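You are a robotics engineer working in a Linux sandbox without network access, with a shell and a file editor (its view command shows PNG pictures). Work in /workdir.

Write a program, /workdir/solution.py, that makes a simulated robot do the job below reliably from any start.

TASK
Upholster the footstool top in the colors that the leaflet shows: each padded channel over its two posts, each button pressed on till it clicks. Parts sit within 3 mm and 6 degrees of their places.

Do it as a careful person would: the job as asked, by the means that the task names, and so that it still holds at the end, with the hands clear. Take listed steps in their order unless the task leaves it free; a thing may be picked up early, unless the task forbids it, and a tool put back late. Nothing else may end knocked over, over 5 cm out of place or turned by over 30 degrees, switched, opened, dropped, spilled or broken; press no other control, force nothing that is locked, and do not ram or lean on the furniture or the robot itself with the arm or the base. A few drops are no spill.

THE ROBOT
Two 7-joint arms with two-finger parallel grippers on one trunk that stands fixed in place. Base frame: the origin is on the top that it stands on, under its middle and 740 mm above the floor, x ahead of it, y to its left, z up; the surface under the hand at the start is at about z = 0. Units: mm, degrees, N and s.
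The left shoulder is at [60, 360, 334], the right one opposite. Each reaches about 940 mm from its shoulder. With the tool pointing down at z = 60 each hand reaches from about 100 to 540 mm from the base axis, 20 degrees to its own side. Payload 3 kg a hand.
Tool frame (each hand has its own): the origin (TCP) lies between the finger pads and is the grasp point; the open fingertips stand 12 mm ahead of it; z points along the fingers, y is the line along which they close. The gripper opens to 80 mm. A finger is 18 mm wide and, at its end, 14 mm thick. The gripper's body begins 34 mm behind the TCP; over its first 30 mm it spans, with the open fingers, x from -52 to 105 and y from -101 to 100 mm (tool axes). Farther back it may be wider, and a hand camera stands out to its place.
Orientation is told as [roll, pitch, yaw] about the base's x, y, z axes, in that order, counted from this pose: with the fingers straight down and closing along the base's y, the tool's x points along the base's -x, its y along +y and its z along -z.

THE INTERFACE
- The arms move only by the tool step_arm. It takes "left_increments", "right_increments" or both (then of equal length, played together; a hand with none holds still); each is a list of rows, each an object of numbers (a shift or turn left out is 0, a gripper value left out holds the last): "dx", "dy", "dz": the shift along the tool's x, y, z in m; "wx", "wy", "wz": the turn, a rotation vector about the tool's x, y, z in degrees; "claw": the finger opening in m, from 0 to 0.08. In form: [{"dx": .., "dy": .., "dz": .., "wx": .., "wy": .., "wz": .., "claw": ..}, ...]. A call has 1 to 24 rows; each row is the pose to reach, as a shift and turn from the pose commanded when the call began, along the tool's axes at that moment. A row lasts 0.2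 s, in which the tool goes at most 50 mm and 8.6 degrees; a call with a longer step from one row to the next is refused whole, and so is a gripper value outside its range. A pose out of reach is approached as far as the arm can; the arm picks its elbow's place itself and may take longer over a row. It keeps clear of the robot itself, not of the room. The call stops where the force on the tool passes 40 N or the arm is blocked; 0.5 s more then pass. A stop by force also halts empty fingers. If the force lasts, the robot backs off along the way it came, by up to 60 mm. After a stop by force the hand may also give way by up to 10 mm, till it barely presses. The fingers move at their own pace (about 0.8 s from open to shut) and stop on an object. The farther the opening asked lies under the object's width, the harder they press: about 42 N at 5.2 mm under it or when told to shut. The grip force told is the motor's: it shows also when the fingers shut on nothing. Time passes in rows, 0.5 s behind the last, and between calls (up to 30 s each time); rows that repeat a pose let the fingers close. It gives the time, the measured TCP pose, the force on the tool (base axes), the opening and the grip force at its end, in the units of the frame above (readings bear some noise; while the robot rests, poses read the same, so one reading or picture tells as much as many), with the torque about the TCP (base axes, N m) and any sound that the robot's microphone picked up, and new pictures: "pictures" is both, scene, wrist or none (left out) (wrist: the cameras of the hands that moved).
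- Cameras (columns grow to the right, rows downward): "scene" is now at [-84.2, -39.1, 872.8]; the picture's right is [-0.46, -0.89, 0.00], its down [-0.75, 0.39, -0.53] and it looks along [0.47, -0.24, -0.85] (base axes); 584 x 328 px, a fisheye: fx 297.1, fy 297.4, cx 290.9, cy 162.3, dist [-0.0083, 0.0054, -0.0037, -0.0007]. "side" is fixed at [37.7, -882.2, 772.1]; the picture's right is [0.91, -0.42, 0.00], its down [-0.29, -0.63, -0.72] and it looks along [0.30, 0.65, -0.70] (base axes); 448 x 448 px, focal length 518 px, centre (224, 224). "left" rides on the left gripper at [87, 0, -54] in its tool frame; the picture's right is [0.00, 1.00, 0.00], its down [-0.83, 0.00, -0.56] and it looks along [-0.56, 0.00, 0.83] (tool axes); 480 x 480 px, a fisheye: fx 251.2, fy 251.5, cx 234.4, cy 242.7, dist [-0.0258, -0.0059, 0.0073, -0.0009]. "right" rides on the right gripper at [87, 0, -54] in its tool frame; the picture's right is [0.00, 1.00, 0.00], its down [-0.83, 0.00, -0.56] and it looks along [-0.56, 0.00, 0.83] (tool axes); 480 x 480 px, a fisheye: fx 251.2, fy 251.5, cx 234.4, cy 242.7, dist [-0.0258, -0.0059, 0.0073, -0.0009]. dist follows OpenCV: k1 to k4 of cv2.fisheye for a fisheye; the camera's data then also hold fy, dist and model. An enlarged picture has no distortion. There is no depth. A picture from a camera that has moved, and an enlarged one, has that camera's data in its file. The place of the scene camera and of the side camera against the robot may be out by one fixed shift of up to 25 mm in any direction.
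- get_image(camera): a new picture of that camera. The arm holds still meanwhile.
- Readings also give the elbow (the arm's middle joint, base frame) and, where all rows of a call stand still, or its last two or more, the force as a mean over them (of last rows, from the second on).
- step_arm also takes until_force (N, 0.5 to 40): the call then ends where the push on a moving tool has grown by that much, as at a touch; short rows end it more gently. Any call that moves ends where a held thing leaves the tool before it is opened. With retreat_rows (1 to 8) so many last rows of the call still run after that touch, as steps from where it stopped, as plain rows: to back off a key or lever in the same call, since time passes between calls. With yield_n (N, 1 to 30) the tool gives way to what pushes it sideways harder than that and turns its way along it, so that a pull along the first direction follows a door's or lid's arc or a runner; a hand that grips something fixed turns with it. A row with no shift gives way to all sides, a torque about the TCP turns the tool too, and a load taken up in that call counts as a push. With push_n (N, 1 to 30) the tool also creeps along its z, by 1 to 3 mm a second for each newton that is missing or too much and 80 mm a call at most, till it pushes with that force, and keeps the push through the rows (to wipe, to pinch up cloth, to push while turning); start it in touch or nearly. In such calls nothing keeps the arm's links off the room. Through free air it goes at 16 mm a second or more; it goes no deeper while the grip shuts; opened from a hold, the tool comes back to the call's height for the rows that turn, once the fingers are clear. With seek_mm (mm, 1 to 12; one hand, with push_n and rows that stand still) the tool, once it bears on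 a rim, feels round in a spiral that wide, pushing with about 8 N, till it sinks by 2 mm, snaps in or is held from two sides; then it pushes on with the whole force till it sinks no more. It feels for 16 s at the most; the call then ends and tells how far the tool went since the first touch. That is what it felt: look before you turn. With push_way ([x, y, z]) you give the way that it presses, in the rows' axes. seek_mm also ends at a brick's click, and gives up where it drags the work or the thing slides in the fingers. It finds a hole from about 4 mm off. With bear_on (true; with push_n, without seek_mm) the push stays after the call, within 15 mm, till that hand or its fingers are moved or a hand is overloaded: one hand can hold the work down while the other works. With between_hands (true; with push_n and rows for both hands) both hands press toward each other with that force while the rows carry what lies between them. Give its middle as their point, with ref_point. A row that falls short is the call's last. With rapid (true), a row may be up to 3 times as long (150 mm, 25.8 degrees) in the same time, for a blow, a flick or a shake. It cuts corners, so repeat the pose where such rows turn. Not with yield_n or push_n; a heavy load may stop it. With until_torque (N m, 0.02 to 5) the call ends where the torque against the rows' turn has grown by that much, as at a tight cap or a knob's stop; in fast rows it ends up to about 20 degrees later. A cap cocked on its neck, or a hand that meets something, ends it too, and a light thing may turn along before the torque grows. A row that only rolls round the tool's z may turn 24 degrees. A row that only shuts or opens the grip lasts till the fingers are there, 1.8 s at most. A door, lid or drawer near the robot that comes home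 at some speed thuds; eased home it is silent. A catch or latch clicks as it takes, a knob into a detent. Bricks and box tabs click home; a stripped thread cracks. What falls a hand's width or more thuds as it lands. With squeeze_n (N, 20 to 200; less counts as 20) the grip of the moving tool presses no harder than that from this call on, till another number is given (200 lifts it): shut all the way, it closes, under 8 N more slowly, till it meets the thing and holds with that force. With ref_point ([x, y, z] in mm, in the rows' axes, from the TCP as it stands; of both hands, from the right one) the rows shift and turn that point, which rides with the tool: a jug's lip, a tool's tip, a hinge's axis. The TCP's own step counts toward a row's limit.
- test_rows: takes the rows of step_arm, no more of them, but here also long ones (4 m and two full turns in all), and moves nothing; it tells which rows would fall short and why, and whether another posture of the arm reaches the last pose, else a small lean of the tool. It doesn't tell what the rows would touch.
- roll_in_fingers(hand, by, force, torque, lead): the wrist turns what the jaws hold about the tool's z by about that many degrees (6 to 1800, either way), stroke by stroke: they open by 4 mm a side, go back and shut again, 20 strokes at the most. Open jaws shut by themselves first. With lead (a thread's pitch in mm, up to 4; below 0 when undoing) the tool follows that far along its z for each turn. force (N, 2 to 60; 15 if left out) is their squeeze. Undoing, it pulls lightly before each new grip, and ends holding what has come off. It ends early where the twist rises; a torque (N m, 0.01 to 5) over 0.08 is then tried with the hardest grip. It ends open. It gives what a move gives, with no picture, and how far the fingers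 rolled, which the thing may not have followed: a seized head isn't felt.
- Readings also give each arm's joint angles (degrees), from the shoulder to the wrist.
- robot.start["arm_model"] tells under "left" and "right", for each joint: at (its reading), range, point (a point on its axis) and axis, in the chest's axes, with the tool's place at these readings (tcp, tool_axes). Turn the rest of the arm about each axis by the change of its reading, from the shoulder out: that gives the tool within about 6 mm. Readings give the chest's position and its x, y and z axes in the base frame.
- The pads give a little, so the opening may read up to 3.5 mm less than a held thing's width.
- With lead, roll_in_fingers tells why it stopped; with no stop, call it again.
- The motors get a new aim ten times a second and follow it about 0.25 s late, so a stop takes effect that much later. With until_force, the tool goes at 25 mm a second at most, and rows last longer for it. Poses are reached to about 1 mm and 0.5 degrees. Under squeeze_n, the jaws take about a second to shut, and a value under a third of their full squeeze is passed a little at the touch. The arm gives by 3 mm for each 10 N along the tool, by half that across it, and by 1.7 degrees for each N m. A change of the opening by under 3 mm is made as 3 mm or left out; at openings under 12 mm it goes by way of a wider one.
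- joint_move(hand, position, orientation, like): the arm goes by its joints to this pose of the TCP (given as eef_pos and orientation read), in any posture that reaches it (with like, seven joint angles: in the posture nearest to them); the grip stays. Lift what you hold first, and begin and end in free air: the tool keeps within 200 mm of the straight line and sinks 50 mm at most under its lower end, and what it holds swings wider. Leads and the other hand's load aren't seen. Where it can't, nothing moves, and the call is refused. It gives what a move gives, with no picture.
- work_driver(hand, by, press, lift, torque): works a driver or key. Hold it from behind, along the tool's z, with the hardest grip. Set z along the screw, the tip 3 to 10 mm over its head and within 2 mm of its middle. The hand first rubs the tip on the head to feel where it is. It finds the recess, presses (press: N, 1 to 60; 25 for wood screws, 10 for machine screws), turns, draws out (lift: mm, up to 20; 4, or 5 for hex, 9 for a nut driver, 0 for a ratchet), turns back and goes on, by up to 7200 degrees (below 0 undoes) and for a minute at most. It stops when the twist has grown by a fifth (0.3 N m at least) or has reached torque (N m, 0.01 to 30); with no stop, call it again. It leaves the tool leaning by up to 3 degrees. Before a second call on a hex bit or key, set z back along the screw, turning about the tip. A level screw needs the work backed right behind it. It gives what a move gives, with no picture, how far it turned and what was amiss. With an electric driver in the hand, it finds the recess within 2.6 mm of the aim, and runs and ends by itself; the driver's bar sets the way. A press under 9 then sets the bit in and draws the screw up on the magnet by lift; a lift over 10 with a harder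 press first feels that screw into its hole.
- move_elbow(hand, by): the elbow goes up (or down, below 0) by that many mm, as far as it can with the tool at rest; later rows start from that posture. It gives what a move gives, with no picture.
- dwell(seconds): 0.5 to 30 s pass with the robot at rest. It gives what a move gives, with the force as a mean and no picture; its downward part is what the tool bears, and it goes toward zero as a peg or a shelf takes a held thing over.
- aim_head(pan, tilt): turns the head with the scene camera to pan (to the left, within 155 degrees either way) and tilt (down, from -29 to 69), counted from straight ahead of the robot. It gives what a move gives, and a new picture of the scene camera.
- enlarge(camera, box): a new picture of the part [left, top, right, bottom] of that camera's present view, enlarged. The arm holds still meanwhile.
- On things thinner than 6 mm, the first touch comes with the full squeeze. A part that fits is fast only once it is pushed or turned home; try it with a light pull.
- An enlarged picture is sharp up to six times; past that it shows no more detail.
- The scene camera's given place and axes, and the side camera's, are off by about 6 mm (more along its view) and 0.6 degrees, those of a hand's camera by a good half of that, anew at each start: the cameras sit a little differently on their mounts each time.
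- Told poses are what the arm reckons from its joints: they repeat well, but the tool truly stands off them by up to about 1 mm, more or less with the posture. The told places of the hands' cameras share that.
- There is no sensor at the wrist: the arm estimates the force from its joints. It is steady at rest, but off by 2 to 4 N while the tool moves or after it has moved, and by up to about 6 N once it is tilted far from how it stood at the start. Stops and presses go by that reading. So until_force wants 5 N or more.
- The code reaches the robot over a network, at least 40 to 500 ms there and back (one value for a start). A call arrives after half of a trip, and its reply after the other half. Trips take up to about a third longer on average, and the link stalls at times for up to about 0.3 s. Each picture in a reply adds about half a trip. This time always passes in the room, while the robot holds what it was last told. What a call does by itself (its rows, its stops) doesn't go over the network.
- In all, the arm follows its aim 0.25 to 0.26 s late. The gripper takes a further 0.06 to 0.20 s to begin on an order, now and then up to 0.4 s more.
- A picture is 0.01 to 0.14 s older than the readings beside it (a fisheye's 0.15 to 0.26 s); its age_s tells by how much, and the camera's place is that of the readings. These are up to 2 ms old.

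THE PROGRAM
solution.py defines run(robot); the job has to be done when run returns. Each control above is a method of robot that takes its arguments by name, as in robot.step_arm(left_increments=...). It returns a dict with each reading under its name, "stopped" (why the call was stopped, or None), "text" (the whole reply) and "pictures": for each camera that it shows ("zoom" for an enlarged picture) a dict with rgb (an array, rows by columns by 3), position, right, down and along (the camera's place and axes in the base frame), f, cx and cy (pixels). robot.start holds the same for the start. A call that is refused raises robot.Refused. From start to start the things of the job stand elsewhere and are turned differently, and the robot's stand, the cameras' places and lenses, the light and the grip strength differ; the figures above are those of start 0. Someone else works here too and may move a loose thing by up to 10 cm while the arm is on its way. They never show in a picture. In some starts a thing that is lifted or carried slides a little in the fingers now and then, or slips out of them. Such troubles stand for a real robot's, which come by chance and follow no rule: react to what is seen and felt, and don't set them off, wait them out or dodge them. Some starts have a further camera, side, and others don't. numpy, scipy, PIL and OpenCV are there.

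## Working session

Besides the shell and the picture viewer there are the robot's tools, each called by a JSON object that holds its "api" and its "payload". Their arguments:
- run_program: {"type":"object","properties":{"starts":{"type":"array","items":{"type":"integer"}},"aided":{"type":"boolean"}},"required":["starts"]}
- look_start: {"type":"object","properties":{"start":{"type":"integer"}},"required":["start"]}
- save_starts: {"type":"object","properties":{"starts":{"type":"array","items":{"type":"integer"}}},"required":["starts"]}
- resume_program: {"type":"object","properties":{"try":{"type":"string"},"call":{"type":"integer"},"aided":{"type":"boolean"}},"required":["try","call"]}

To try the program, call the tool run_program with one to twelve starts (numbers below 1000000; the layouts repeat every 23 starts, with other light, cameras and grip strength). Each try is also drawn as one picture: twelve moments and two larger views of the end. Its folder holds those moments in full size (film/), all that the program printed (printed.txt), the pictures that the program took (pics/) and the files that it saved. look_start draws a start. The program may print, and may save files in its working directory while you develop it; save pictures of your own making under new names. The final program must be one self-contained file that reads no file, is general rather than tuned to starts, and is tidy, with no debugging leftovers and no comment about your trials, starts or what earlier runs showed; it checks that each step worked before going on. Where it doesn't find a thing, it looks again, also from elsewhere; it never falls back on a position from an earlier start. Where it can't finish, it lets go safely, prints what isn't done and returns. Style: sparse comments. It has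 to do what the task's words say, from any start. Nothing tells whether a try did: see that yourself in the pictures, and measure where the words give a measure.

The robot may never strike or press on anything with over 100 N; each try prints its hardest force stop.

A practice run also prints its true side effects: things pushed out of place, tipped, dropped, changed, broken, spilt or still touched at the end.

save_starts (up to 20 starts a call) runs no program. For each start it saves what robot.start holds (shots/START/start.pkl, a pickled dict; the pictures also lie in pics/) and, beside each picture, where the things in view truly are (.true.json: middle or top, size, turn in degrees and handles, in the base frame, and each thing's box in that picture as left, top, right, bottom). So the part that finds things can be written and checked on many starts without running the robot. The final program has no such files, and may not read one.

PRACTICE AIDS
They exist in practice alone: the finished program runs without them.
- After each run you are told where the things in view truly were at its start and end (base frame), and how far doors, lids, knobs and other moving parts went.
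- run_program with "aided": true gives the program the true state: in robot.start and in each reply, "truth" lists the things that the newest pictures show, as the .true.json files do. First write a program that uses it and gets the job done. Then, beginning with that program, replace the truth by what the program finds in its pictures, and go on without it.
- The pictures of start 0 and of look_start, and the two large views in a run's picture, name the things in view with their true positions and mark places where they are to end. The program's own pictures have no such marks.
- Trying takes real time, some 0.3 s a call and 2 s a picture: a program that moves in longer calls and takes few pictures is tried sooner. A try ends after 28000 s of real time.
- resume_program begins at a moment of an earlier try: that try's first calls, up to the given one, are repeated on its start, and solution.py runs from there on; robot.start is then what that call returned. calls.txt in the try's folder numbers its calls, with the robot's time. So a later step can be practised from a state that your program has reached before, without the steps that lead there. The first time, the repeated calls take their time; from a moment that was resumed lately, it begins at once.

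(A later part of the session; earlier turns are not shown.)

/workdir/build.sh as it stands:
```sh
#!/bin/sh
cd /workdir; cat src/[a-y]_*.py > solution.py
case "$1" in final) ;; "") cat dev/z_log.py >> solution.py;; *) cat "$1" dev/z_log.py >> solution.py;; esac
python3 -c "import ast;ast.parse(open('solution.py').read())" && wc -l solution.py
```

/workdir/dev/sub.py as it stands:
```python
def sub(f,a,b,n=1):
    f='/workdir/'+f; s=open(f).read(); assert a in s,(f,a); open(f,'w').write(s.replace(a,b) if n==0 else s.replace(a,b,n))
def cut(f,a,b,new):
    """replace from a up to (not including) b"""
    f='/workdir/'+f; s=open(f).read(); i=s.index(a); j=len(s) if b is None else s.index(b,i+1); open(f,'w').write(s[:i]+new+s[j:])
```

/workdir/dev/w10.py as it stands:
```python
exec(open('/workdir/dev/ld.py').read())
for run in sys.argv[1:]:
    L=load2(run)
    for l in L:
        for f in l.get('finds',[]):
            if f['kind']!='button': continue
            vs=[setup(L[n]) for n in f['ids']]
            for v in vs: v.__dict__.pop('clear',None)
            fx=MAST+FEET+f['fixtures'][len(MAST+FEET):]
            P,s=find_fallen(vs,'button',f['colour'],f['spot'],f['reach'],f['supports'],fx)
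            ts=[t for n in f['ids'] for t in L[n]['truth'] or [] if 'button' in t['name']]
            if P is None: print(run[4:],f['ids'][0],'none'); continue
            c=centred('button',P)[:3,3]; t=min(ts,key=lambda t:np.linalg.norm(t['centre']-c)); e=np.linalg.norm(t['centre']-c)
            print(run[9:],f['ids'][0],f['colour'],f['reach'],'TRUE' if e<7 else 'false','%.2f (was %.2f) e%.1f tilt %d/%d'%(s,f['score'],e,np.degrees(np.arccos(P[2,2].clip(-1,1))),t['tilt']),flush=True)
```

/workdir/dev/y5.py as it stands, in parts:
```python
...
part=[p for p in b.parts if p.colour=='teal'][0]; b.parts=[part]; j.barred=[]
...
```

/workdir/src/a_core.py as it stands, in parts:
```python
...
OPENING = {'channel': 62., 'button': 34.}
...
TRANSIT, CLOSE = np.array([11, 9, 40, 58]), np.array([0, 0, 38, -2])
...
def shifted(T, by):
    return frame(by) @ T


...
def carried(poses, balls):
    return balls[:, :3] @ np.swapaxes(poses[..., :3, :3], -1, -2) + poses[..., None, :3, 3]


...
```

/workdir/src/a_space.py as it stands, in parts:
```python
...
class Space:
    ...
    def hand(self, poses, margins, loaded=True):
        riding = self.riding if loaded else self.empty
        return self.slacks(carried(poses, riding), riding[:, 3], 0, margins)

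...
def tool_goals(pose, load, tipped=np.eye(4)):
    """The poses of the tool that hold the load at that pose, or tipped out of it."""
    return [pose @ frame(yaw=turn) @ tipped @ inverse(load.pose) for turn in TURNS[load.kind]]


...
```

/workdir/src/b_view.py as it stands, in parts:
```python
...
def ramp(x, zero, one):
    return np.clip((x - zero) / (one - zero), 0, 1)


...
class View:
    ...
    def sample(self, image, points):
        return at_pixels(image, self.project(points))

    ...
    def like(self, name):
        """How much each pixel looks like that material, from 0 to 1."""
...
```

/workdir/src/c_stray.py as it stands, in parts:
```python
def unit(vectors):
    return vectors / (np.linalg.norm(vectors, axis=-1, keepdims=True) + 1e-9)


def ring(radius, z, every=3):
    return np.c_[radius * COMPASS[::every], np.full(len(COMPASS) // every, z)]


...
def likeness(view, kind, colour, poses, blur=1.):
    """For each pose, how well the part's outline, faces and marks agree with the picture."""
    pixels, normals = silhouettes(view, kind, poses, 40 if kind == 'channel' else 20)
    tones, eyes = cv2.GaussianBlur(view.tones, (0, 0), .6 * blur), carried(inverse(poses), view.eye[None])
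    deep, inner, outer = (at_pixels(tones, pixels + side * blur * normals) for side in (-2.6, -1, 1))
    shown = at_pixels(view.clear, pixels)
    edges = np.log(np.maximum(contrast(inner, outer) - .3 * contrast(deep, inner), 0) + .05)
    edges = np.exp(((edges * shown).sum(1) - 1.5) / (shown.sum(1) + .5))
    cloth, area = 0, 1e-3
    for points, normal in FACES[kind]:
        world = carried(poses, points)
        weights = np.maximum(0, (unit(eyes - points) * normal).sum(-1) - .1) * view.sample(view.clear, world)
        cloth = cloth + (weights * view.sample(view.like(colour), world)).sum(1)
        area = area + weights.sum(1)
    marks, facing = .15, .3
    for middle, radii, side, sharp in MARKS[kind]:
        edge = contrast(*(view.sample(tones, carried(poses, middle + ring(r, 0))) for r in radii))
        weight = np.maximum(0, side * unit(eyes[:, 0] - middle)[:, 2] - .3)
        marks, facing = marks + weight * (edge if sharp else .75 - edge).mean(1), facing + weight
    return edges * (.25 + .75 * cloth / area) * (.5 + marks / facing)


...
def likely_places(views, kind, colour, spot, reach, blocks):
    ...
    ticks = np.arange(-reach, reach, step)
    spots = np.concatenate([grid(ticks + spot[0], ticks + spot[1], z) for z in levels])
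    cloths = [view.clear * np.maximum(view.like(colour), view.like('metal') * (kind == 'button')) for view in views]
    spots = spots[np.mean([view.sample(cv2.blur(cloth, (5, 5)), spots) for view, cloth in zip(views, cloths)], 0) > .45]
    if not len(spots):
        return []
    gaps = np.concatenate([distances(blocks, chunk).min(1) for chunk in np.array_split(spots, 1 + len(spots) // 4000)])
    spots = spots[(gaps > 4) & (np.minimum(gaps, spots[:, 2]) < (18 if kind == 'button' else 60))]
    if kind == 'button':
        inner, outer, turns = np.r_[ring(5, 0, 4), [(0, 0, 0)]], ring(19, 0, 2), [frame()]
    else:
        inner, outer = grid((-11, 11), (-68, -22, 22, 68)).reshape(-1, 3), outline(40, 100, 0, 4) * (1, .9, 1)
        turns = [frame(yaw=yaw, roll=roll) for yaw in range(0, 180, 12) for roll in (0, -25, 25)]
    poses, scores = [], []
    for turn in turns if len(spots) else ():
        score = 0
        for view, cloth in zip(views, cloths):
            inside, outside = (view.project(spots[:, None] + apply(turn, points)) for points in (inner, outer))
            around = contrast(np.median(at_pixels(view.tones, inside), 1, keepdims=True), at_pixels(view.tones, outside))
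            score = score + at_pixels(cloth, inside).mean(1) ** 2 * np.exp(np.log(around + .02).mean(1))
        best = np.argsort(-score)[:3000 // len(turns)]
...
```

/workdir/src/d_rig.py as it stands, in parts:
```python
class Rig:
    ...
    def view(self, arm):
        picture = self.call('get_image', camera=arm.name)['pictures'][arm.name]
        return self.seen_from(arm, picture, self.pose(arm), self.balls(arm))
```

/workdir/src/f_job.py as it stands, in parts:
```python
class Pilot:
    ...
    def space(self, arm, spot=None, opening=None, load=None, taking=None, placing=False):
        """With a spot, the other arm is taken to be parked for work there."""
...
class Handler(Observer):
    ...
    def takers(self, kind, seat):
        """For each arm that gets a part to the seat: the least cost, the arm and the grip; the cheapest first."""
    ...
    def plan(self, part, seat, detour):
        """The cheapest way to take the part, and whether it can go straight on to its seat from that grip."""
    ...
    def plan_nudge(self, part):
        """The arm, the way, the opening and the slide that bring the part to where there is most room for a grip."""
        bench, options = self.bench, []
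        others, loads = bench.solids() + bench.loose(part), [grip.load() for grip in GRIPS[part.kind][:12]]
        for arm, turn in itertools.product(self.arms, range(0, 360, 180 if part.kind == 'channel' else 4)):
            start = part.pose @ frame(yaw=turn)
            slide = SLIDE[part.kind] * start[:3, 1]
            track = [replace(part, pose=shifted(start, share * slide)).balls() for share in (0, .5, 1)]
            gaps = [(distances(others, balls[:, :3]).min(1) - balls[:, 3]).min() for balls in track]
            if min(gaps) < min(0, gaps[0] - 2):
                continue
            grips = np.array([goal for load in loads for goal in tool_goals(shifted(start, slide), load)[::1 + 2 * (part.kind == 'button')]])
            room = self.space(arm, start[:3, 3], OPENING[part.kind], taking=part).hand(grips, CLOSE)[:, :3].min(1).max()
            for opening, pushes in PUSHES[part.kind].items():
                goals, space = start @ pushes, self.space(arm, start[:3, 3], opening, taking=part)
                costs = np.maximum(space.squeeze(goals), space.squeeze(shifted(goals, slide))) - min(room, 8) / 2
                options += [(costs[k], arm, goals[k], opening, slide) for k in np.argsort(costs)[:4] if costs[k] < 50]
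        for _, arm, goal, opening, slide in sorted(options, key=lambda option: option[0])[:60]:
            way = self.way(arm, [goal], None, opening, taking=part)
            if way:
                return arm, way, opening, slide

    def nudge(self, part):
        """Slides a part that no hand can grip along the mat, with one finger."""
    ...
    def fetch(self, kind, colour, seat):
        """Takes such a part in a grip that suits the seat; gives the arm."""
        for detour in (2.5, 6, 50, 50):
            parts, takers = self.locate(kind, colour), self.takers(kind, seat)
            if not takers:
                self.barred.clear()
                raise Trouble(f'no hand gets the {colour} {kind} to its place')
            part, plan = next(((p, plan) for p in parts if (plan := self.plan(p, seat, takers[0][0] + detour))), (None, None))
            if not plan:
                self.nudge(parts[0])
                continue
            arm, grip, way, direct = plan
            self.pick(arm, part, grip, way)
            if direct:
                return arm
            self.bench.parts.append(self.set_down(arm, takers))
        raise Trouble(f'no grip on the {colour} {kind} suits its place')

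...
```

```bash
cd /workdir; export OMP_NUM_THREADS=1 OPENBLAS_NUM_THREADS=1; cp -r src src_bak2; (time python3 dev/w10.py 022_start115 022_start120 022_start122 022_start128) > v/w10_a.txt 2>&1 &
cd /workdir; sleep 3; python3 - <<'E'
exec(open('dev/sub.py').read())
sub('src/c_stray.py',"""    marks, facing = .15, .3
""","""    if kind == 'button':
        covered = view.sample(view.like(colour) * (1 - view.like('metal')), carried(poses, ring(7, 0))).mean(1)
        cloth = cloth * (1 - .8 * covered * ramp(-unit(eyes[:, 0])[:, 2], .15, .5))
    marks, facing = .15, .3
""")
E
export OMP_NUM_THREADS=1 OPENBLAS_NUM_THREADS=1; (time python3 dev/w10.py 022_start115 022_start120 022_start122 022_start128) > v/w10_b.txt 2>&1; wait; paste v/w10_a.txt <(cut -d' ' -f5- v/w10_b.txt)
```

```text
115 109 cream 160 TRUE 0.66 (was 0.64) e2.3 tilt 170/180	TRUE 0.66 (was 0.64) e2.3 tilt 169/180
115 112 cream 24 TRUE 0.66 (was 0.72) e2.6 tilt 178/180	TRUE 0.67 (was 0.72) e2.8 tilt 178/180
115 116 cream 160 TRUE 0.57 (was 0.63) e1.8 tilt 174/180	TRUE 0.57 (was 0.63) e1.8 tilt 174/180
115 119 cream 24 TRUE 0.71 (was 0.70) e2.0 tilt 179/180	TRUE 0.71 (was 0.70) e1.8 tilt 179/180
115 123 cream 160 TRUE 0.63 (was 0.66) e2.4 tilt 170/180	TRUE 0.63 (was 0.66) e2.4 tilt 170/180
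115 126 cream 24 TRUE 0.70 (was 0.67) e2.0 tilt 178/180	TRUE 0.70 (was 0.67) e2.0 tilt 173/180
115 130 cream 160 TRUE 0.64 (was 0.68) e1.7 tilt 173/180	TRUE 0.64 (was 0.68) e1.7 tilt 173/180
115 133 cream 24 TRUE 0.71 (was 0.71) e2.2 tilt 171/180	TRUE 0.71 (was 0.71) e2.2 tilt 171/180
115 137 cream 160 TRUE 0.70 (was 0.72) e2.0 tilt 172/180	TRUE 0.70 (was 0.72) e2.0 tilt 172/180
115 140 cream 24 TRUE 0.69 (was 0.72) e2.5 tilt 174/180	TRUE 0.69 (was 0.72) e2.5 tilt 174/180
115 144 cream 160 TRUE 0.65 (was 0.60) e1.5 tilt 170/180	TRUE 0.65 (was 0.60) e1.7 tilt 170/180
115 147 cream 24 TRUE 0.75 (was 0.75) e1.7 tilt 177/180	TRUE 0.75 (was 0.75) e1.8 tilt 178/180
115 151 cream 160 TRUE 0.54 (was 0.46) e0.7 tilt 90/90	TRUE 0.54 (was 0.46) e0.8 tilt 89/90
115 154 cream 24 TRUE 0.52 (was 0.46) e1.4 tilt 100/90	TRUE 0.52 (was 0.46) e1.4 tilt 100/90
115 158 cream 160 TRUE 0.61 (was 0.61) e0.5 tilt 0/0	TRUE 0.61 (was 0.61) e0.7 tilt 0/0
115 161 cream 24 TRUE 0.65 (was 0.65) e0.6 tilt 0/0	TRUE 0.65 (was 0.65) e0.4 tilt 0/0
115 172 orange 160 TRUE 0.47 (was 0.44) e0.5 tilt 101/100	TRUE 0.47 (was 0.44) e0.7 tilt 100/100
115 175 orange 24 TRUE 0.53 (was 0.45) e0.8 tilt 100/100	TRUE 0.53 (was 0.45) e0.8 tilt 100/100
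115 179 orange 160 TRUE 0.51 (was 0.49) e0.7 tilt 100/0	TRUE 0.48 (was 0.49) e1.3 tilt 63/0
115 182 orange 24 TRUE 0.51 (was 0.53) e1.3 tilt 1/0	TRUE 0.51 (was 0.53) e1.3 tilt 0/0
115 282 grey 160 TRUE 0.42 (was 0.43) e2.6 tilt 100/0	TRUE 0.42 (was 0.43) e1.2 tilt 0/0
115 285 grey 24 TRUE 0.54 (was 0.54) e1.3 tilt 1/0	TRUE 0.54 (was 0.54) e1.2 tilt 0/0
120 80 cream 160 TRUE 0.58 (was 0.58) e0.7 tilt 34/24	TRUE 0.59 (was 0.58) e0.6 tilt 34/24
120 83 cream 24 TRUE 0.59 (was 0.59) e0.7 tilt 22/24	TRUE 0.59 (was 0.59) e0.9 tilt 29/24
120 87 cream 160 TRUE 0.59 (was 0.59) e0.4 tilt 0/0	TRUE 0.59 (was 0.59) e1.1 tilt 9/0
120 90 cream 24 TRUE 0.61 (was 0.61) e0.6 tilt 13/0	TRUE 0.61 (was 0.61) e0.4 tilt 13/0
120 102 cream 160 TRUE 0.61 (was 0.59) e2.2 tilt 100/65	TRUE 0.59 (was 0.59) e2.2 tilt 81/65
120 105 cream 24 TRUE 0.55 (was 0.55) e1.3 tilt 66/65	TRUE 0.55 (was 0.55) e1.4 tilt 65/65
120 109 cream 160 TRUE 0.62 (was 0.62) e1.0 tilt 5/0	TRUE 0.62 (was 0.62) e1.3 tilt 4/0
120 112 cream 24 TRUE 0.62 (was 0.63) e0.5 tilt 0/0	TRUE 0.62 (was 0.63) e0.6 tilt 1/0
120 125 orange 160 TRUE 0.53 (was 0.52) e2.0 tilt 89/90	TRUE 0.51 (was 0.52) e1.2 tilt 104/90
120 125 orange 160 false 0.39 (was 0.40) e10.4 tilt 36/0	false 0.40 (was 0.40) e10.6 tilt 35/0
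120 125 orange 24 false 0.41 (was 0.39) e10.5 tilt 36/0	false 0.39 (was 0.39) e10.9 tilt 33/0
120 128 orange 24 TRUE 0.43 (was 0.35) e2.0 tilt 101/90	TRUE 0.43 (was 0.35) e2.1 tilt 102/90
120 131 orange 160 TRUE 0.46 (was 0.44) e2.1 tilt 100/90	TRUE 0.46 (was 0.44) e2.1 tilt 100/90
120 131 orange 160 false 0.37 (was 0.42) e9.1 tilt 46/0	false 0.38 (was 0.42) e9.0 tilt 44/0
120 131 orange 24 false 0.07 (was 0.42) e35.9 tilt 0/0	false 0.07 (was 0.42) e35.9 tilt 0/0
120 134 orange 24 TRUE 0.40 (was 0.38) e2.6 tilt 90/90	TRUE 0.40 (was 0.38) e2.2 tilt 89/90
120 137 orange 160 false 0.39 (was 0.39) e12.7 tilt 177/0	false 0.37 (was 0.39) e8.3 tilt 56/0
120 137 orange 24 false 0.07 (was 0.38) e45.8 tilt 101/0	false 0.07 (was 0.38) e45.8 tilt 101/0
120 137 orange 160 false 0.40 (was 0.38) e14.3 tilt 170/0	false 0.38 (was 0.38) e8.3 tilt 54/0
120 137 orange 160 false 0.32 (was 0.28) e21.1 tilt 147/0	false 0.27 (was 0.28) e21.6 tilt 101/0
120 137 orange 24 false 0.32 (was 0.28) e20.4 tilt 153/0	false 0.27 (was 0.28) e21.4 tilt 100/0
120 140 orange 24 false 0.37 (was 0.36) e8.4 tilt 47/0	false 0.37 (was 0.36) e8.5 tilt 46/0
120 153 orange 160 TRUE 0.51 (was 0.49) e1.8 tilt 101/93	TRUE 0.51 (was 0.49) e1.6 tilt 101/93
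120 156 orange 24 TRUE 0.50 (was 0.45) e0.8 tilt 100/93	TRUE 0.50 (was 0.45) e0.8 tilt 100/93
120 160 orange 160 TRUE 0.53 (was 0.49) e1.4 tilt 101/0	TRUE 0.48 (was 0.49) e1.5 tilt 44/0
120 163 orange 24 TRUE 0.48 (was 0.50) e0.7 tilt 90/0	TRUE 0.49 (was 0.50) e0.2 tilt 14/0
120 212 teal 160 TRUE 0.49 (was 0.45) e1.3 tilt 101/17	TRUE 0.44 (was 0.45) e0.9 tilt 89/17
120 215 teal 24 TRUE 0.50 (was 0.48) e0.5 tilt 6/17	TRUE 0.50 (was 0.48) e0.6 tilt 4/17
120 219 teal 160 TRUE 0.51 (was 0.47) e1.5 tilt 89/0	TRUE 0.48 (was 0.47) e2.2 tilt 96/0
120 222 teal 24 TRUE 0.45 (was 0.45) e0.6 tilt 0/0	TRUE 0.45 (was 0.45) e0.6 tilt 0/0
120 240 grey 160 TRUE 0.49 (was 0.49) e0.5 tilt 0/0	TRUE 0.49 (was 0.49) e0.5 tilt 0/0
120 243 grey 24 TRUE 0.50 (was 0.50) e0.4 tilt 1/0	TRUE 0.50 (was 0.50) e0.4 tilt 1/0
122 103 cream 160 TRUE 0.55 (was 0.67) e4.6 tilt 178/180	TRUE 0.55 (was 0.67) e4.5 tilt 179/180
122 106 cream 24 TRUE 0.40 (was 0.63) e6.0 tilt 172/180	TRUE 0.64 (was 0.63) e2.8 tilt 168/180
122 110 cream 160 TRUE 0.60 (was 0.53) e0.3 tilt 90/90	TRUE 0.60 (was 0.53) e0.4 tilt 89/90
122 113 cream 24 TRUE 0.60 (was 0.49) e1.0 tilt 89/90	TRUE 0.58 (was 0.49) e1.1 tilt 92/90
122 117 cream 160 TRUE 0.55 (was 0.56) e1.0 tilt 0/0	TRUE 0.55 (was 0.56) e1.1 tilt 0/0
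122 120 cream 24 TRUE 0.57 (was 0.60) e0.4 tilt 2/0	TRUE 0.57 (was 0.60) e0.6 tilt 0/0
122 132 cream 160 TRUE 0.57 (was 0.53) e1.9 tilt 90/90	TRUE 0.57 (was 0.53) e2.0 tilt 90/90
122 135 cream 24 TRUE 0.50 (was 0.47) e2.3 tilt 90/90	TRUE 0.50 (was 0.47) e2.3 tilt 89/90
122 139 cream 160 TRUE 0.59 (was 0.60) e0.9 tilt 0/0	TRUE 0.59 (was 0.60) e1.0 tilt 0/0
122 142 cream 24 TRUE 0.62 (was 0.63) e0.4 tilt 0/0	TRUE 0.63 (was 0.63) e0.4 tilt 0/0
122 163 orange 160 TRUE 0.52 (was 0.48) e1.0 tilt 100/10	TRUE 0.50 (was 0.48) e1.7 tilt 90/10
122 166 orange 24 TRUE 0.47 (was 0.45) e0.5 tilt 90/10	TRUE 0.45 (was 0.45) e0.9 tilt 24/10
122 170 orange 160 TRUE 0.55 (was 0.53) e1.4 tilt 100/0	TRUE 0.52 (was 0.53) e2.6 tilt 90/0
122 173 orange 24 TRUE 0.47 (was 0.49) e0.9 tilt 22/0	TRUE 0.48 (was 0.49) e0.7 tilt 17/0
122 184 teal 160 TRUE 0.43 (was 0.45) e2.1 tilt 107/0	TRUE 0.43 (was 0.45) e0.9 tilt 17/0
122 187 teal 24 TRUE 0.42 (was 0.43) e0.8 tilt 0/0	TRUE 0.42 (was 0.43) e0.8 tilt 0/0
122 200 teal 160 false 0.36 (was 0.31) e28.0 tilt 165/0	false 0.31 (was 0.31) e25.5 tilt 0/0
122 200 teal 160 false 0.29 (was 0.29) e25.4 tilt 101/0	false 0.30 (was 0.29) e21.7 tilt 100/0
122 200 teal 160 false 0.28 (was 0.25) e36.7 tilt 179/0	false 0.24 (was 0.25) e35.6 tilt 59/0
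122 203 teal 24 false 0.39 (was 0.36) e9.8 tilt 100/90	TRUE 0.36 (was 0.36) e6.2 tilt 92/90
122 206 teal 24 false 0.41 (was 0.37) e8.0 tilt 100/90	false 0.37 (was 0.37) e8.4 tilt 96/90
122 209 teal 160 false 0.05 (was 0.12) e283.5 tilt 90/0	false 0.05 (was 0.12) e283.5 tilt 90/0
122 212 teal 160 false 0.27 (was 0.32) e30.8 tilt 101/0	false 0.26 (was 0.32) e26.6 tilt 101/0
122 212 teal 24 false 0.06 (was 0.39) e358.0 tilt 89/0	false 0.06 (was 0.39) e358.0 tilt 89/0
122 215 teal 160 false 0.02 (was 0.06) e165.6 tilt 179/0	false 0.02 (was 0.06) e165.6 tilt 179/0
122 218 teal 160 false 0.05 (was 0.36) e558.8 tilt 89/0	false 0.05 (was 0.36) e558.8 tilt 89/0
122 218 teal 24 false 0.08 (was 0.36) e529.0 tilt 89/0	false 0.08 (was 0.36) e529.0 tilt 89/0
122 218 teal 160 false 0.05 (was 0.10) e547.3 tilt 89/0	false 0.05 (was 0.10) e547.3 tilt 89/0
122 221 teal 160 false 0.07 (was 0.20) e764.6 tilt 89/0	false 0.07 (was 0.20) e764.6 tilt 89/0
122 224 teal 160 false 0.05 (was 0.13) e600.6 tilt 0/0	false 0.05 (was 0.13) e600.6 tilt 0/0
122 227 teal 160 false 0.05 (was 0.09) e552.9 tilt 0/0	false 0.05 (was 0.09) e552.9 tilt 0/0
122 230 teal 160 TRUE 0.45 (was 0.42) e4.2 tilt 89/90	TRUE 0.44 (was 0.42) e4.0 tilt 105/90
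122 233 teal 24 TRUE 0.42 (was 0.39) e1.9 tilt 101/90	TRUE 0.42 (was 0.39) e2.2 tilt 102/90
122 237 teal 160 TRUE 0.51 (was 0.47) e1.8 tilt 100/0	TRUE 0.48 (was 0.47) e1.2 tilt 89/0
122 240 teal 24 TRUE 0.48 (was 0.47) e0.5 tilt 100/0	TRUE 0.47 (was 0.47) e0.4 tilt 0/0
128 93 cream 160 TRUE 0.62 (was 0.63) e1.4 tilt 0/24	TRUE 0.61 (was 0.63) e2.4 tilt 17/24
128 96 cream 24 TRUE 0.60 (was 0.60) e1.1 tilt 29/24	TRUE 0.59 (was 0.60) e0.9 tilt 28/24
128 100 cream 160 TRUE 0.61 (was 0.60) e1.1 tilt 3/0	TRUE 0.61 (was 0.60) e0.7 tilt 0/0
128 103 cream 24 TRUE 0.61 (was 0.61) e0.6 tilt 0/0	TRUE 0.61 (was 0.61) e0.6 tilt 0/0
128 124 orange 160 TRUE 0.49 (was 0.43) e0.6 tilt 90/90	TRUE 0.46 (was 0.43) e1.5 tilt 106/90
128 127 orange 24 TRUE 0.47 (was 0.47) e1.1 tilt 90/90	TRUE 0.47 (was 0.47) e1.2 tilt 90/90
128 131 orange 160 TRUE 0.54 (was 0.53) e2.6 tilt 89/0	TRUE 0.53 (was 0.53) e2.7 tilt 90/0
128 134 orange 24 TRUE 0.53 (was 0.54) e0.4 tilt 9/0	TRUE 0.53 (was 0.54) e0.4 tilt 9/0
128 146 orange 160 TRUE 0.50 (was 0.44) e2.8 tilt 179/24	TRUE 0.46 (was 0.44) e1.7 tilt 42/24
128 149 orange 24 TRUE 0.42 (was 0.42) e1.1 tilt 97/24	TRUE 0.44 (was 0.42) e0.5 tilt 39/24
128 153 orange 160 TRUE 0.54 (was 0.51) e1.3 tilt 101/0	TRUE 0.51 (was 0.51) e1.8 tilt 90/0
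128 156 orange 24 TRUE 0.53 (was 0.52) e0.4 tilt 14/0	TRUE 0.53 (was 0.52) e0.6 tilt 13/0
128 160 orange 160 TRUE 0.54 (was 0.51) e1.6 tilt 89/0	TRUE 0.50 (was 0.51) e2.0 tilt 70/0
128 163 orange 24 TRUE 0.48 (was 0.49) e1.0 tilt 107/0	TRUE 0.48 (was 0.49) e1.1 tilt 9/0
128 179 teal 160 TRUE 0.44 (was 0.65) e3.6 tilt 167/180	TRUE 0.43 (was 0.65) e3.1 tilt 162/180
128 182 teal 24 TRUE 0.44 (was 0.70) e2.8 tilt 162/180	TRUE 0.44 (was 0.70) e1.5 tilt 170/180
128 186 teal 160 TRUE 0.43 (was 0.37) e0.7 tilt 90/90	TRUE 0.43 (was 0.37) e0.6 tilt 90/90
128 186 teal 160 false 0.32 (was 0.28) e12.7 tilt 36/0	false 0.32 (was 0.28) e14.2 tilt 128/0
128 186 teal 160 false 0.26 (was 0.25) e27.7 tilt 100/0	false 0.26 (was 0.25) e22.6 tilt 113/0
128 189 teal 24 TRUE 0.40 (was 0.34) e1.3 tilt 99/90	TRUE 0.40 (was 0.34) e1.3 tilt 98/90
128 192 teal 24 false 0.26 (was 0.23) e15.5 tilt 150/0	false 0.22 (was 0.23) e10.7 tilt 100/0
128 195 teal 160 false 0.08 (was 0.15) e13.5 tilt 0/0	false 0.08 (was 0.15) e13.5 tilt 0/0
128 198 teal 160 false 0.09 (was 0.20) e93.3 tilt 89/0	false 0.09 (was 0.20) e93.3 tilt 89/0
128 201 teal 160 false 0.35 (was 0.37) e22.2 tilt 89/0	false 0.35 (was 0.37) e22.5 tilt 89/0
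128 201 teal 160 false 0.35 (was 0.34) e27.0 tilt 179/0	false 0.35 (was 0.34) e25.7 tilt 90/0
128 201 teal 160 false 0.32 (was 0.31) e31.4 tilt 101/0	false 0.32 (was 0.31) e27.4 tilt 100/0
128 204 teal 24 false 0.27 (was 0.24) e26.9 tilt 175/0	false 0.24 (was 0.24) e21.4 tilt 89/0
128 207 teal 24 false 0.29 (was 0.30) e23.6 tilt 100/0	false 0.29 (was 0.30) e22.0 tilt 89/0
128 210 teal 24 false 0.27 (was 0.23) e27.0 tilt 177/0	false 0.22 (was 0.23) e29.5 tilt 0/0
128 213 teal 160 false 0.24 (was 0.33) e10.9 tilt 59/0	false 0.23 (was 0.33) e15.4 tilt 86/0
128 213 teal 24 false 0.07 (was 0.35) e153.3 tilt 89/0	false 0.07 (was 0.35) e153.3 tilt 89/0
128 216 teal 160 false 0.08 (was 0.33) e22.1 tilt 100/0	false 0.08 (was 0.33) e22.1 tilt 100/0
128 216 teal 24 false 0.06 (was 0.35) e140.8 tilt 100/0	false 0.06 (was 0.35) e140.8 tilt 100/0
128 216 teal 160 false 0.08 (was 0.23) e22.2 tilt 100/0	false 0.08 (was 0.23) e22.2 tilt 100/0
128 219 teal 160 TRUE 0.47 (was 0.44) e1.4 tilt 100/90	TRUE 0.46 (was 0.44) e1.4 tilt 100/90
128 219 teal 160 false 0.30 (was 0.27) e10.1 tilt 93/0	false 0.27 (was 0.27) e15.9 tilt 100/0
128 222 teal 24 TRUE 0.43 (was 0.37) e0.8 tilt 88/90	TRUE 0.44 (was 0.37) e1.8 tilt 90/90
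128 225 teal 160 false 0.35 (was 0.29) e27.7 tilt 179/0	false 0.29 (was 0.29) e27.0 tilt 0/0
128 225 teal 160 false 0.31 (was 0.29) e22.7 tilt 89/0	false 0.29 (was 0.29) e22.5 tilt 89/0
128 225 teal 160 false 0.28 (was 0.27) e24.4 tilt 173/0	false 0.26 (was 0.27) e33.1 tilt 90/0
128 228 teal 24 false 0.30 (was 0.23) e26.5 tilt 177/0	false 0.23 (was 0.23) e22.7 tilt 51/0
128 231 teal 24 false 0.28 (was 0.25) e26.3 tilt 179/0	false 0.25 (was 0.25) e25.8 tilt 89/0
128 234 teal 24 false 0.26 (was 0.26) e25.9 tilt 176/0	false 0.25 (was 0.26) e26.2 tilt 90/0
start128 237 none	
128 240 teal 160 false 0.06 (was 0.12) e483.0 tilt 89/0	false 0.06 (was 0.12) e483.0 tilt 89/0
128 243 teal 160 false 0.07 (was 0.23) e361.7 tilt 89/0	false 0.07 (was 0.23) e361.7 tilt 89/0
128 246 teal 160 false 0.07 (was 0.39) e235.6 tilt 89/0	false 0.07 (was 0.39) e235.6 tilt 89/0
128 246 teal 24 false 0.07 (was 0.39) e235.9 tilt 100/0	false 0.07 (was 0.39) e235.9 tilt 100/0
128 249 teal 160 false 0.05 (was 0.30) e302.3 tilt 89/0	false 0.05 (was 0.30) e302.3 tilt 89/0
128 249 teal 24 false 0.06 (was 0.31) e230.5 tilt 90/0	false 0.06 (was 0.31) e230.5 tilt 90/0
128 249 teal 160 false 0.05 (was 0.11) e304.7 tilt 89/0	false 0.05 (was 0.11) e304.7 tilt 89/0
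128 252 teal 160 false 0.07 (was 0.13) e319.7 tilt 89/0	false 0.07 (was 0.13) e319.7 tilt 89/0
128 255 teal 160 false 0.21 (was 0.30) e23.3 tilt 106/0	false 0.23 (was 0.30) e21.8 tilt 101/0
128 255 teal 24 false 0.07 (was 0.30) e147.7 tilt 100/0	false 0.07 (was 0.30) e147.7 tilt 100/0
128 255 teal 160 false 0.25 (was 0.22) e22.2 tilt 100/0	false 0.24 (was 0.22) e22.2 tilt 100/0
128 258 teal 160 false 0.07 (was 0.14) e411.1 tilt 89/0	false 0.07 (was 0.14) e411.1 tilt 89/0
128 261 teal 160 false 0.07 (was 0.16) e435.5 tilt 90/0	false 0.07 (was 0.16) e435.5 tilt 90/0
128 264 teal 160 false 0.07 (was 0.15) e448.5 tilt 89/0	false 0.07 (was 0.15) e448.5 tilt 89/0
128 267 teal 160 false 0.06 (was 0.14) e452.0 tilt 89/0	false 0.06 (was 0.14) e452.0 tilt 89/0
128 282 grey 160 TRUE 0.56 (was 0.56) e1.0 tilt 15/8	TRUE 0.56 (was 0.56) e0.8 tilt 18/8
128 285 grey 24 TRUE 0.59 (was 0.60) e1.0 tilt 16/8	TRUE 0.59 (was 0.60) e0.8 tilt 5/8
128 289 grey 160 TRUE 0.51 (was 0.51) e1.5 tilt 6/0	TRUE 0.51 (was 0.51) e1.3 tilt 7/0
128 292 grey 24 TRUE 0.52 (was 0.52) e1.0 tilt 1/0	TRUE 0.52 (was 0.52) e1.1 tilt 3/0
	
real	2m38.327s	real	2m39.647s
user	2m35.954s	user	2m37.583s
sys	0m1.008s	sys	0m1.009s
```

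```bash
cd /workdir; python3 - <<'E'
exec(open('dev/sub.py').read())
sub('src/f_job.py',"""            grips = np.array([goal for load in loads for goal in tool_goals(shifted(start, slide), load)[::1 + 2 * (part.kind == 'button')]])
            room = self.space(arm, start[:3, 3], OPENING[part.kind], taking=part).hand(grips, CLOSE)[:, :3].min(1).max()
""","""            grips = np.array([tool_goals(shifted(start, slide), load)[::3 if part.kind == 'button' else 1] for load in loads])
            room = self.space(arm, start[:3, 3], OPENING[part.kind], taking=part).hand(grips, CLOSE)[..., :3].min(-1).max()
""")
sub('src/f_job.py',"""            part, plan = next(((p, plan) for p in parts if (plan := self.plan(p, seat, takers[0][0] + detour))), (None, None))
            if not plan:
                self.nudge(parts[0])
                continue
""","""            for part in parts:
                if plan := self.plan(part, seat, takers[0][0] + detour):
                    break
            else:
                self.nudge(parts[0])
                continue
""")
E
awk 'length>125{print FILENAME": "FNR": "length}' src/*.py; export OMP_NUM_THREADS=1 OPENBLAS_NUM_THREADS=1; cat dev/y5.py; timeout 500 python3 dev/y5.py; ./build.sh
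```

```text
src/c_find.py: 29: 126
src/c_find.py: 31: 133
src/c_find.py: 212: 127
src/c_stray.py: 169: 126
src/e_bench.py: 38: 129
src/f_job.py: 399: 126
exec(open('/workdir/dev/off.py').read())
j=job_at('022_start115',1404); b=j.bench
part=[p for p in b.parts if p.colour=='teal'][0]; b.parts=[part]; j.barred=[]
seat=b.seat('button',4)
for xy in ((169,-335),(165,-350),(150,-300),(160,-380),(-50,50),(110,-262)):
  part.pose=frame((*xy,0)); print('---',xy)
  for _ in range(4):
    t=time.time(); p=j.plan(part,seat,4); t=time.time()-t
    if p: print('plan',p[0].name,p[1],round(p[2].cost,1),'%.1fs'%t); break
    t2=time.time(); p=j.plan_nudge(part)
    if not p: print('no nudge','%.1fs %.1fs'%(t,time.time()-t2)); break
    arm,way,opening,slide=p
    print('nudge',arm.name,round(way.cost,1),tilts(way.goal),apply(inverse(frame(way.goal[:3,3],yaw_of(way.goal))),part.pose[:3,3]).round(),slide.round(),j.space(arm,way.spot,80,taking=part).hand(way.goal[None],CLOSE)[0].round(1),'%.1fs %.1fs'%(t,time.time()-t2))
    part.pose=shifted(part.pose,slide*.9)
--- (169, -335)
nudge left 7.6 lean-31 roll0 [  9. -24. -17.] [ 18. -41.   0.] [ 0.3 11.   2.3  5.5] 2.7s 5.9s
plan left Grip(kind='button', lean=-28, shift=-4, side=-12) 2.0 5.3s
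--- (165, -350)
nudge left 7.0 lean-31 roll0 [  9. -24. -17.] [ 24. -38.   0.] [ 2.5 21.2  0.2  5.5] 2.0s 6.4s
plan right Grip(kind='button', lean=-20, shift=-4, side=12) 3.0 5.7s
--- (150, -300)
no nudge 2.1s 4.6s
--- (160, -380)
no nudge 2.1s 6.6s
--- (-50, 50)
plan right Grip(kind='button', lean=50, shift=4, side=12) 2.2 3.2s
--- (110, -262)
no nudge 2.1s 4.8s
2319 solution.py
```

{"api": "run_program", "payload": {"starts": [138,121,129,130], "aided": true}}

```text
start 138: the program ran to its end; ended at 1023 s after 646 calls; force stops 1, the hardest at 40 N; side effects: none; picture: runs/027_start138/film.png
truly, at the start (base frame, mm): footstool board middle [299.0, -185.0, 25.0], turned -2.0 degrees; padded channel middle [296.0, 76.0, 16.0], turned -79.0 degrees; padded channel middle [556.0, 184.0, 16.0], turned -60.0 degrees; padded channel middle [316.0, -472.0, 16.0], turned -108.0 degrees; padded channel middle [335.0, -364.0, 16.0], turned -87.0 degrees; covered button middle [243.0, 172.0, 7.0], turned -81.0 degrees; covered button middle [132.0, 184.0, 7.0], turned -68.0 degrees; covered button middle [206.0, -8.0, 7.0], turned 95.0 degrees; covered button middle [419.0, -12.0, 7.0], turned -166.0 degrees; covered button middle [287.0, -575.0, 7.0], turned 114.0 degrees; covered button middle [169.0, -335.0, 7.0], turned 79.0 degrees; covered button middle [474.0, -587.0, 7.0], turned 21.0 degrees; covered button middle [460.0, -437.0, 7.0], turned 103.0 degrees; leaflet middle [562.0, -173.0, 133.0], turned -89.0 degrees; wiring chart middle [811.0, -150.0, 195.0], turned 90.0 degrees
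truly, at the end (base frame, mm): footstool board middle [299.0, -185.0, 25.0], turned -2.0 degrees; padded channel middle [214.0, -183.0, 30.0], turned -2.0 degrees; padded channel middle [270.0, -186.0, 30.0], turned 179.0 degrees; padded channel middle [326.0, -187.0, 30.0], turned 179.0 degrees; padded channel middle [383.0, -188.0, 30.0], turned -2.0 degrees; covered button middle [213.0, -226.0, 50.0], turned 174.0 degrees; covered button middle [215.0, -142.0, 50.0], turned 71.0 degrees; covered button middle [272.0, -143.0, 50.0], turned 100.0 degrees; covered button middle [269.0, -227.0, 50.0], turned 165.0 degrees; covered button middle [326.0, -229.0, 50.0], turned 60.0 degrees; covered button middle [328.0, -145.0, 50.0], turned 51.0 degrees; covered button middle [382.0, -231.0, 50.0], turned 82.0 degrees; covered button middle [384.0, -147.0, 50.0], turned 149.0 degrees
#123 the grey channel slipped out of the fingers
#156 the grey channel slipped out of the fingers
#184 the grey channel is caught
#429 the teal button slipped out of the fingers
#512 the right arm would fall short
#644 The footstool top is upholstered.
views 132 cpu 131 MB 385

start 121: the program ran to its end; ended at 1649 s after 662 calls; force stops 0; side effects: none; picture: runs/027_start121/film.png
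truly, at the start (base frame, mm): footstool board middle [290.0, -4.0, 25.0], turned -44.0 degrees; padded channel middle [164.0, 126.0, 16.0], turned -43.0 degrees; padded channel middle [82.0, 195.0, 16.0], turned -56.0 degrees; padded channel middle [486.0, -202.0, 16.0], turned -24.0 degrees; padded channel middle [404.0, -143.0, 16.0], turned -45.0 degrees; covered button middle [4.0, 84.0, 7.0], turned 57.0 degrees; covered button middle [106.0, -128.0, 7.0], turned -31.0 degrees; covered button middle [-53.0, 226.0, 7.0], turned 144.0 degrees; covered button middle [226.0, 340.0, 7.0], turned 133.0 degrees; covered button middle [562.0, -361.0, 7.0], turned -17.0 degrees; covered button middle [640.0, -14.0, 7.0], turned -86.0 degrees; covered button middle [415.0, -315.0, 7.0], turned -2.0 degrees; covered button middle [607.0, -108.0, 7.0], turned 138.0 degrees; leaflet middle [440.0, 155.0, 133.0], turned -44.0 degrees; wiring chart middle [609.0, 326.0, 195.0], turned 135.0 degrees
truly, at the end (base frame, mm): footstool board middle [291.0, -4.0, 25.0], turned -45.0 degrees; padded channel middle [230.0, 56.0, 30.0], turned -45.0 degrees; padded channel middle [270.0, 16.0, 30.0], turned 135.0 degrees; padded channel middle [310.0, -24.0, 30.0], turned -44.0 degrees; padded channel middle [350.0, -64.0, 30.0], turned -45.0 degrees; covered button middle [259.0, 86.0, 50.0], turned -130.0 degrees; covered button middle [200.0, 26.0, 50.0], turned -1.0 degrees; covered button middle [240.0, -14.0, 50.0], turned -148.0 degrees; covered button middle [226.0, 340.0, 7.0], turned 133.0 degrees; covered button middle [280.0, -54.0, 50.0], turned 37.0 degrees; covered button middle [339.0, 6.0, 50.0], turned -107.0 degrees; covered button middle [380.0, -33.0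, 50.0], turned 12.0 degrees; covered button middle [321.0, -93.0, 50.0], turned 119.0 degrees
#124 the cream channel slipped out of the fingers
#188 the orange channel slipped out of the fingers
#249 the cream button is not where it was
#319 the hand does not get down to the orange button
#328 the right arm finds no clear route
#334 no hand gets at the orange button
#340 no hand gets at the orange button
#368 no hand gets at the orange button
#375 no hand gets at the orange button
#383 no hand gets at the orange button
#390 no hand gets at the orange button
#393 no hand gets at the orange button
#396 no hand gets at the orange button
#467 the teal button does not settle over its place
#585 no hand gets at the orange button
#589 no hand gets at the orange button
#595 no hand gets at the orange button
#604 no hand gets at the orange button
#609 no hand gets at the orange button
#612 no hand gets at the orange button
#619 no hand gets at the orange button
#625 no hand gets at the orange button
#631 no hand gets at the orange button
#639 no hand gets at the orange button
#643 no hand gets at the orange button
#652 no hand gets at the orange button
#659 Not done: button 4
views 136 cpu 533 MB 386

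start 129: the program ran to its end; ended at 658 s after 451 calls; force stops 0; side effects: none; picture: runs/027_start129/film.png
truly, at the start (base frame, mm): footstool board middle [309.0, -102.0, 25.0], turned -42.0 degrees; padded channel middle [175.0, 16.0, 16.0], turned -45.0 degrees; padded channel middle [135.0, 81.0, 16.0], turned -44.0 degrees; padded channel middle [274.0, -383.0, 16.0], turned -91.0 degrees; padded channel middle [650.0, -239.0, 16.0], turned -132.0 degrees; covered button middle [54.0, 144.0, 7.0], turned -96.0 degrees; covered button middle [334.0, 277.0, 7.0], turned -158.0 degrees; covered button middle [203.0, 187.0, 7.0], turned -4.0 degrees; covered button middle [6.0, 213.0, 7.0], turned -78.0 degrees; covered button middle [557.0, -353.0, 7.0], turned -65.0 degrees; covered button middle [419.0, -425.0, 7.0], turned 76.0 degrees; covered button middle [445.0, -355.0, 7.0], turned -169.0 degrees; covered button middle [589.0, -443.0, 7.0], turned -173.0 degrees; leaflet middle [475.0, 51.0, 133.0], turned -45.0 degrees; wiring chart middle [644.0, 220.0, 195.0], turned 135.0 degrees
truly, at the end (base frame, mm): footstool board middle [309.0, -102.0, 25.0], turned -42.0 degrees; padded channel middle [245.0, -45.0, 30.0], turned -41.0 degrees; padded channel middle [286.0, -82.0, 30.0], turned -42.0 degrees; padded channel middle [328.0, -120.0, 30.0], turned 138.0 degrees; padded channel middle [371.0, -158.0, 30.0], turned -42.0 degrees; covered button middle [216.0, -77.0, 50.0], turned 79.0 degrees; covered button middle [272.0, -14.0, 50.0], turned -81.0 degrees; covered button middle [259.0, -114.0, 50.0], turned -157.0 degrees; covered button middle [315.0, -52.0, 50.0], turned 105.0 degrees; covered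 button middle [357.0, -89.0, 50.0], turned -29.0 degrees; covered button middle [301.0, -152.0, 50.0], turned 126.0 degrees; covered button middle [399.0, -127.0, 50.0], turned -135.0 degrees; covered button middle [343.0, -190.0, 50.0], turned -158.0 degrees
#223 the cream button slipped out of the fingers
#446 The footstool top is upholstered.
views 94 cpu 83 MB 356

start 130: the program ran to its end; ended at 1475 s after 845 calls; force stops 1, the hardest at 40 N; side effects: none; picture: runs/027_start130/film.png
truly, at the start (base frame, mm): footstool board middle [277.0, -136.0, 25.0], turned 49.0 degrees; padded channel middle [196.0, 30.0, 16.0], turned -55.0 degrees; padded channel middle [116.0, 116.0, 16.0], turned -60.0 degrees; padded channel middle [665.0, -179.0, 16.0], turned 150.0 degrees; padded channel middle [460.0, -201.0, 16.0], turned -46.0 degrees; covered button middle [64.0, 196.0, 7.0], turned -114.0 degrees; covered button middle [65.0, -99.0, 7.0], turned -86.0 degrees; covered button middle [125.0, 267.0, 7.0], turned -38.0 degrees; covered button middle [217.0, 192.0, 7.0], turned 113.0 degrees; covered button middle [643.0, -440.0, 7.0], turned -69.0 degrees; covered button middle [514.0, -389.0, 7.0], turned 117.0 degrees; covered button middle [324.0, -340.0, 7.0], turned -83.0 degrees; covered button middle [424.0, -374.0, 7.0], turned 168.0 degrees; leaflet middle [486.0, 87.0, 133.0], turned -41.0 degrees; wiring chart middle [680.0, 256.0, 195.0], turned 135.0 degrees
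truly, at the end (base frame, mm): footstool board middle [277.0, -136.0, 25.0], turned 49.0 degrees; padded channel middle [221.0, -201.0, 30.0], turned -131.0 degrees; padded channel middle [259.0, -159.0, 30.0], turned 49.0 degrees; padded channel middle [296.0, -116.0, 30.0], turned -131.0 degrees; padded channel middle [333.0, -72.0, 30.0], turned -131.0 degrees; covered button middle [254.0, -229.0, 50.0], turned 42.0 degrees; covered button middle [190.0, -174.0, 50.0], turned -53.0 degrees; covered button middle [227.0, -131.0, 50.0], turned 50.0 degrees; covered button middle [291.0, -186.0, 50.0], turned -37.0 degrees; covered button middle [264.0, -88.0, 50.0], turned -5.0 degrees; covered button middle [328.0, -143.0, 50.0], turned 154.0 degrees; covered button middle [301.0, -46.0, 50.0], turned 7.0 degrees; covered button middle [365.0, -101.0, 50.0], turned -163.0 degrees
#99 the cream channel slipped out of the fingers
#172 the hand does not get down to the cream channel
#213 the hand does not get down to the cream channel
#243 the hand does not get down to the cream channel
#271 the hand does not get down to the cream channel
#296 the hand does not get down to the cream channel
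#442 the orange channel slipped out of the fingers
#477 the cream channel slipped out of the fingers
#842 The footstool top is upholstered.
views 169 cpu 169 MB 419
```

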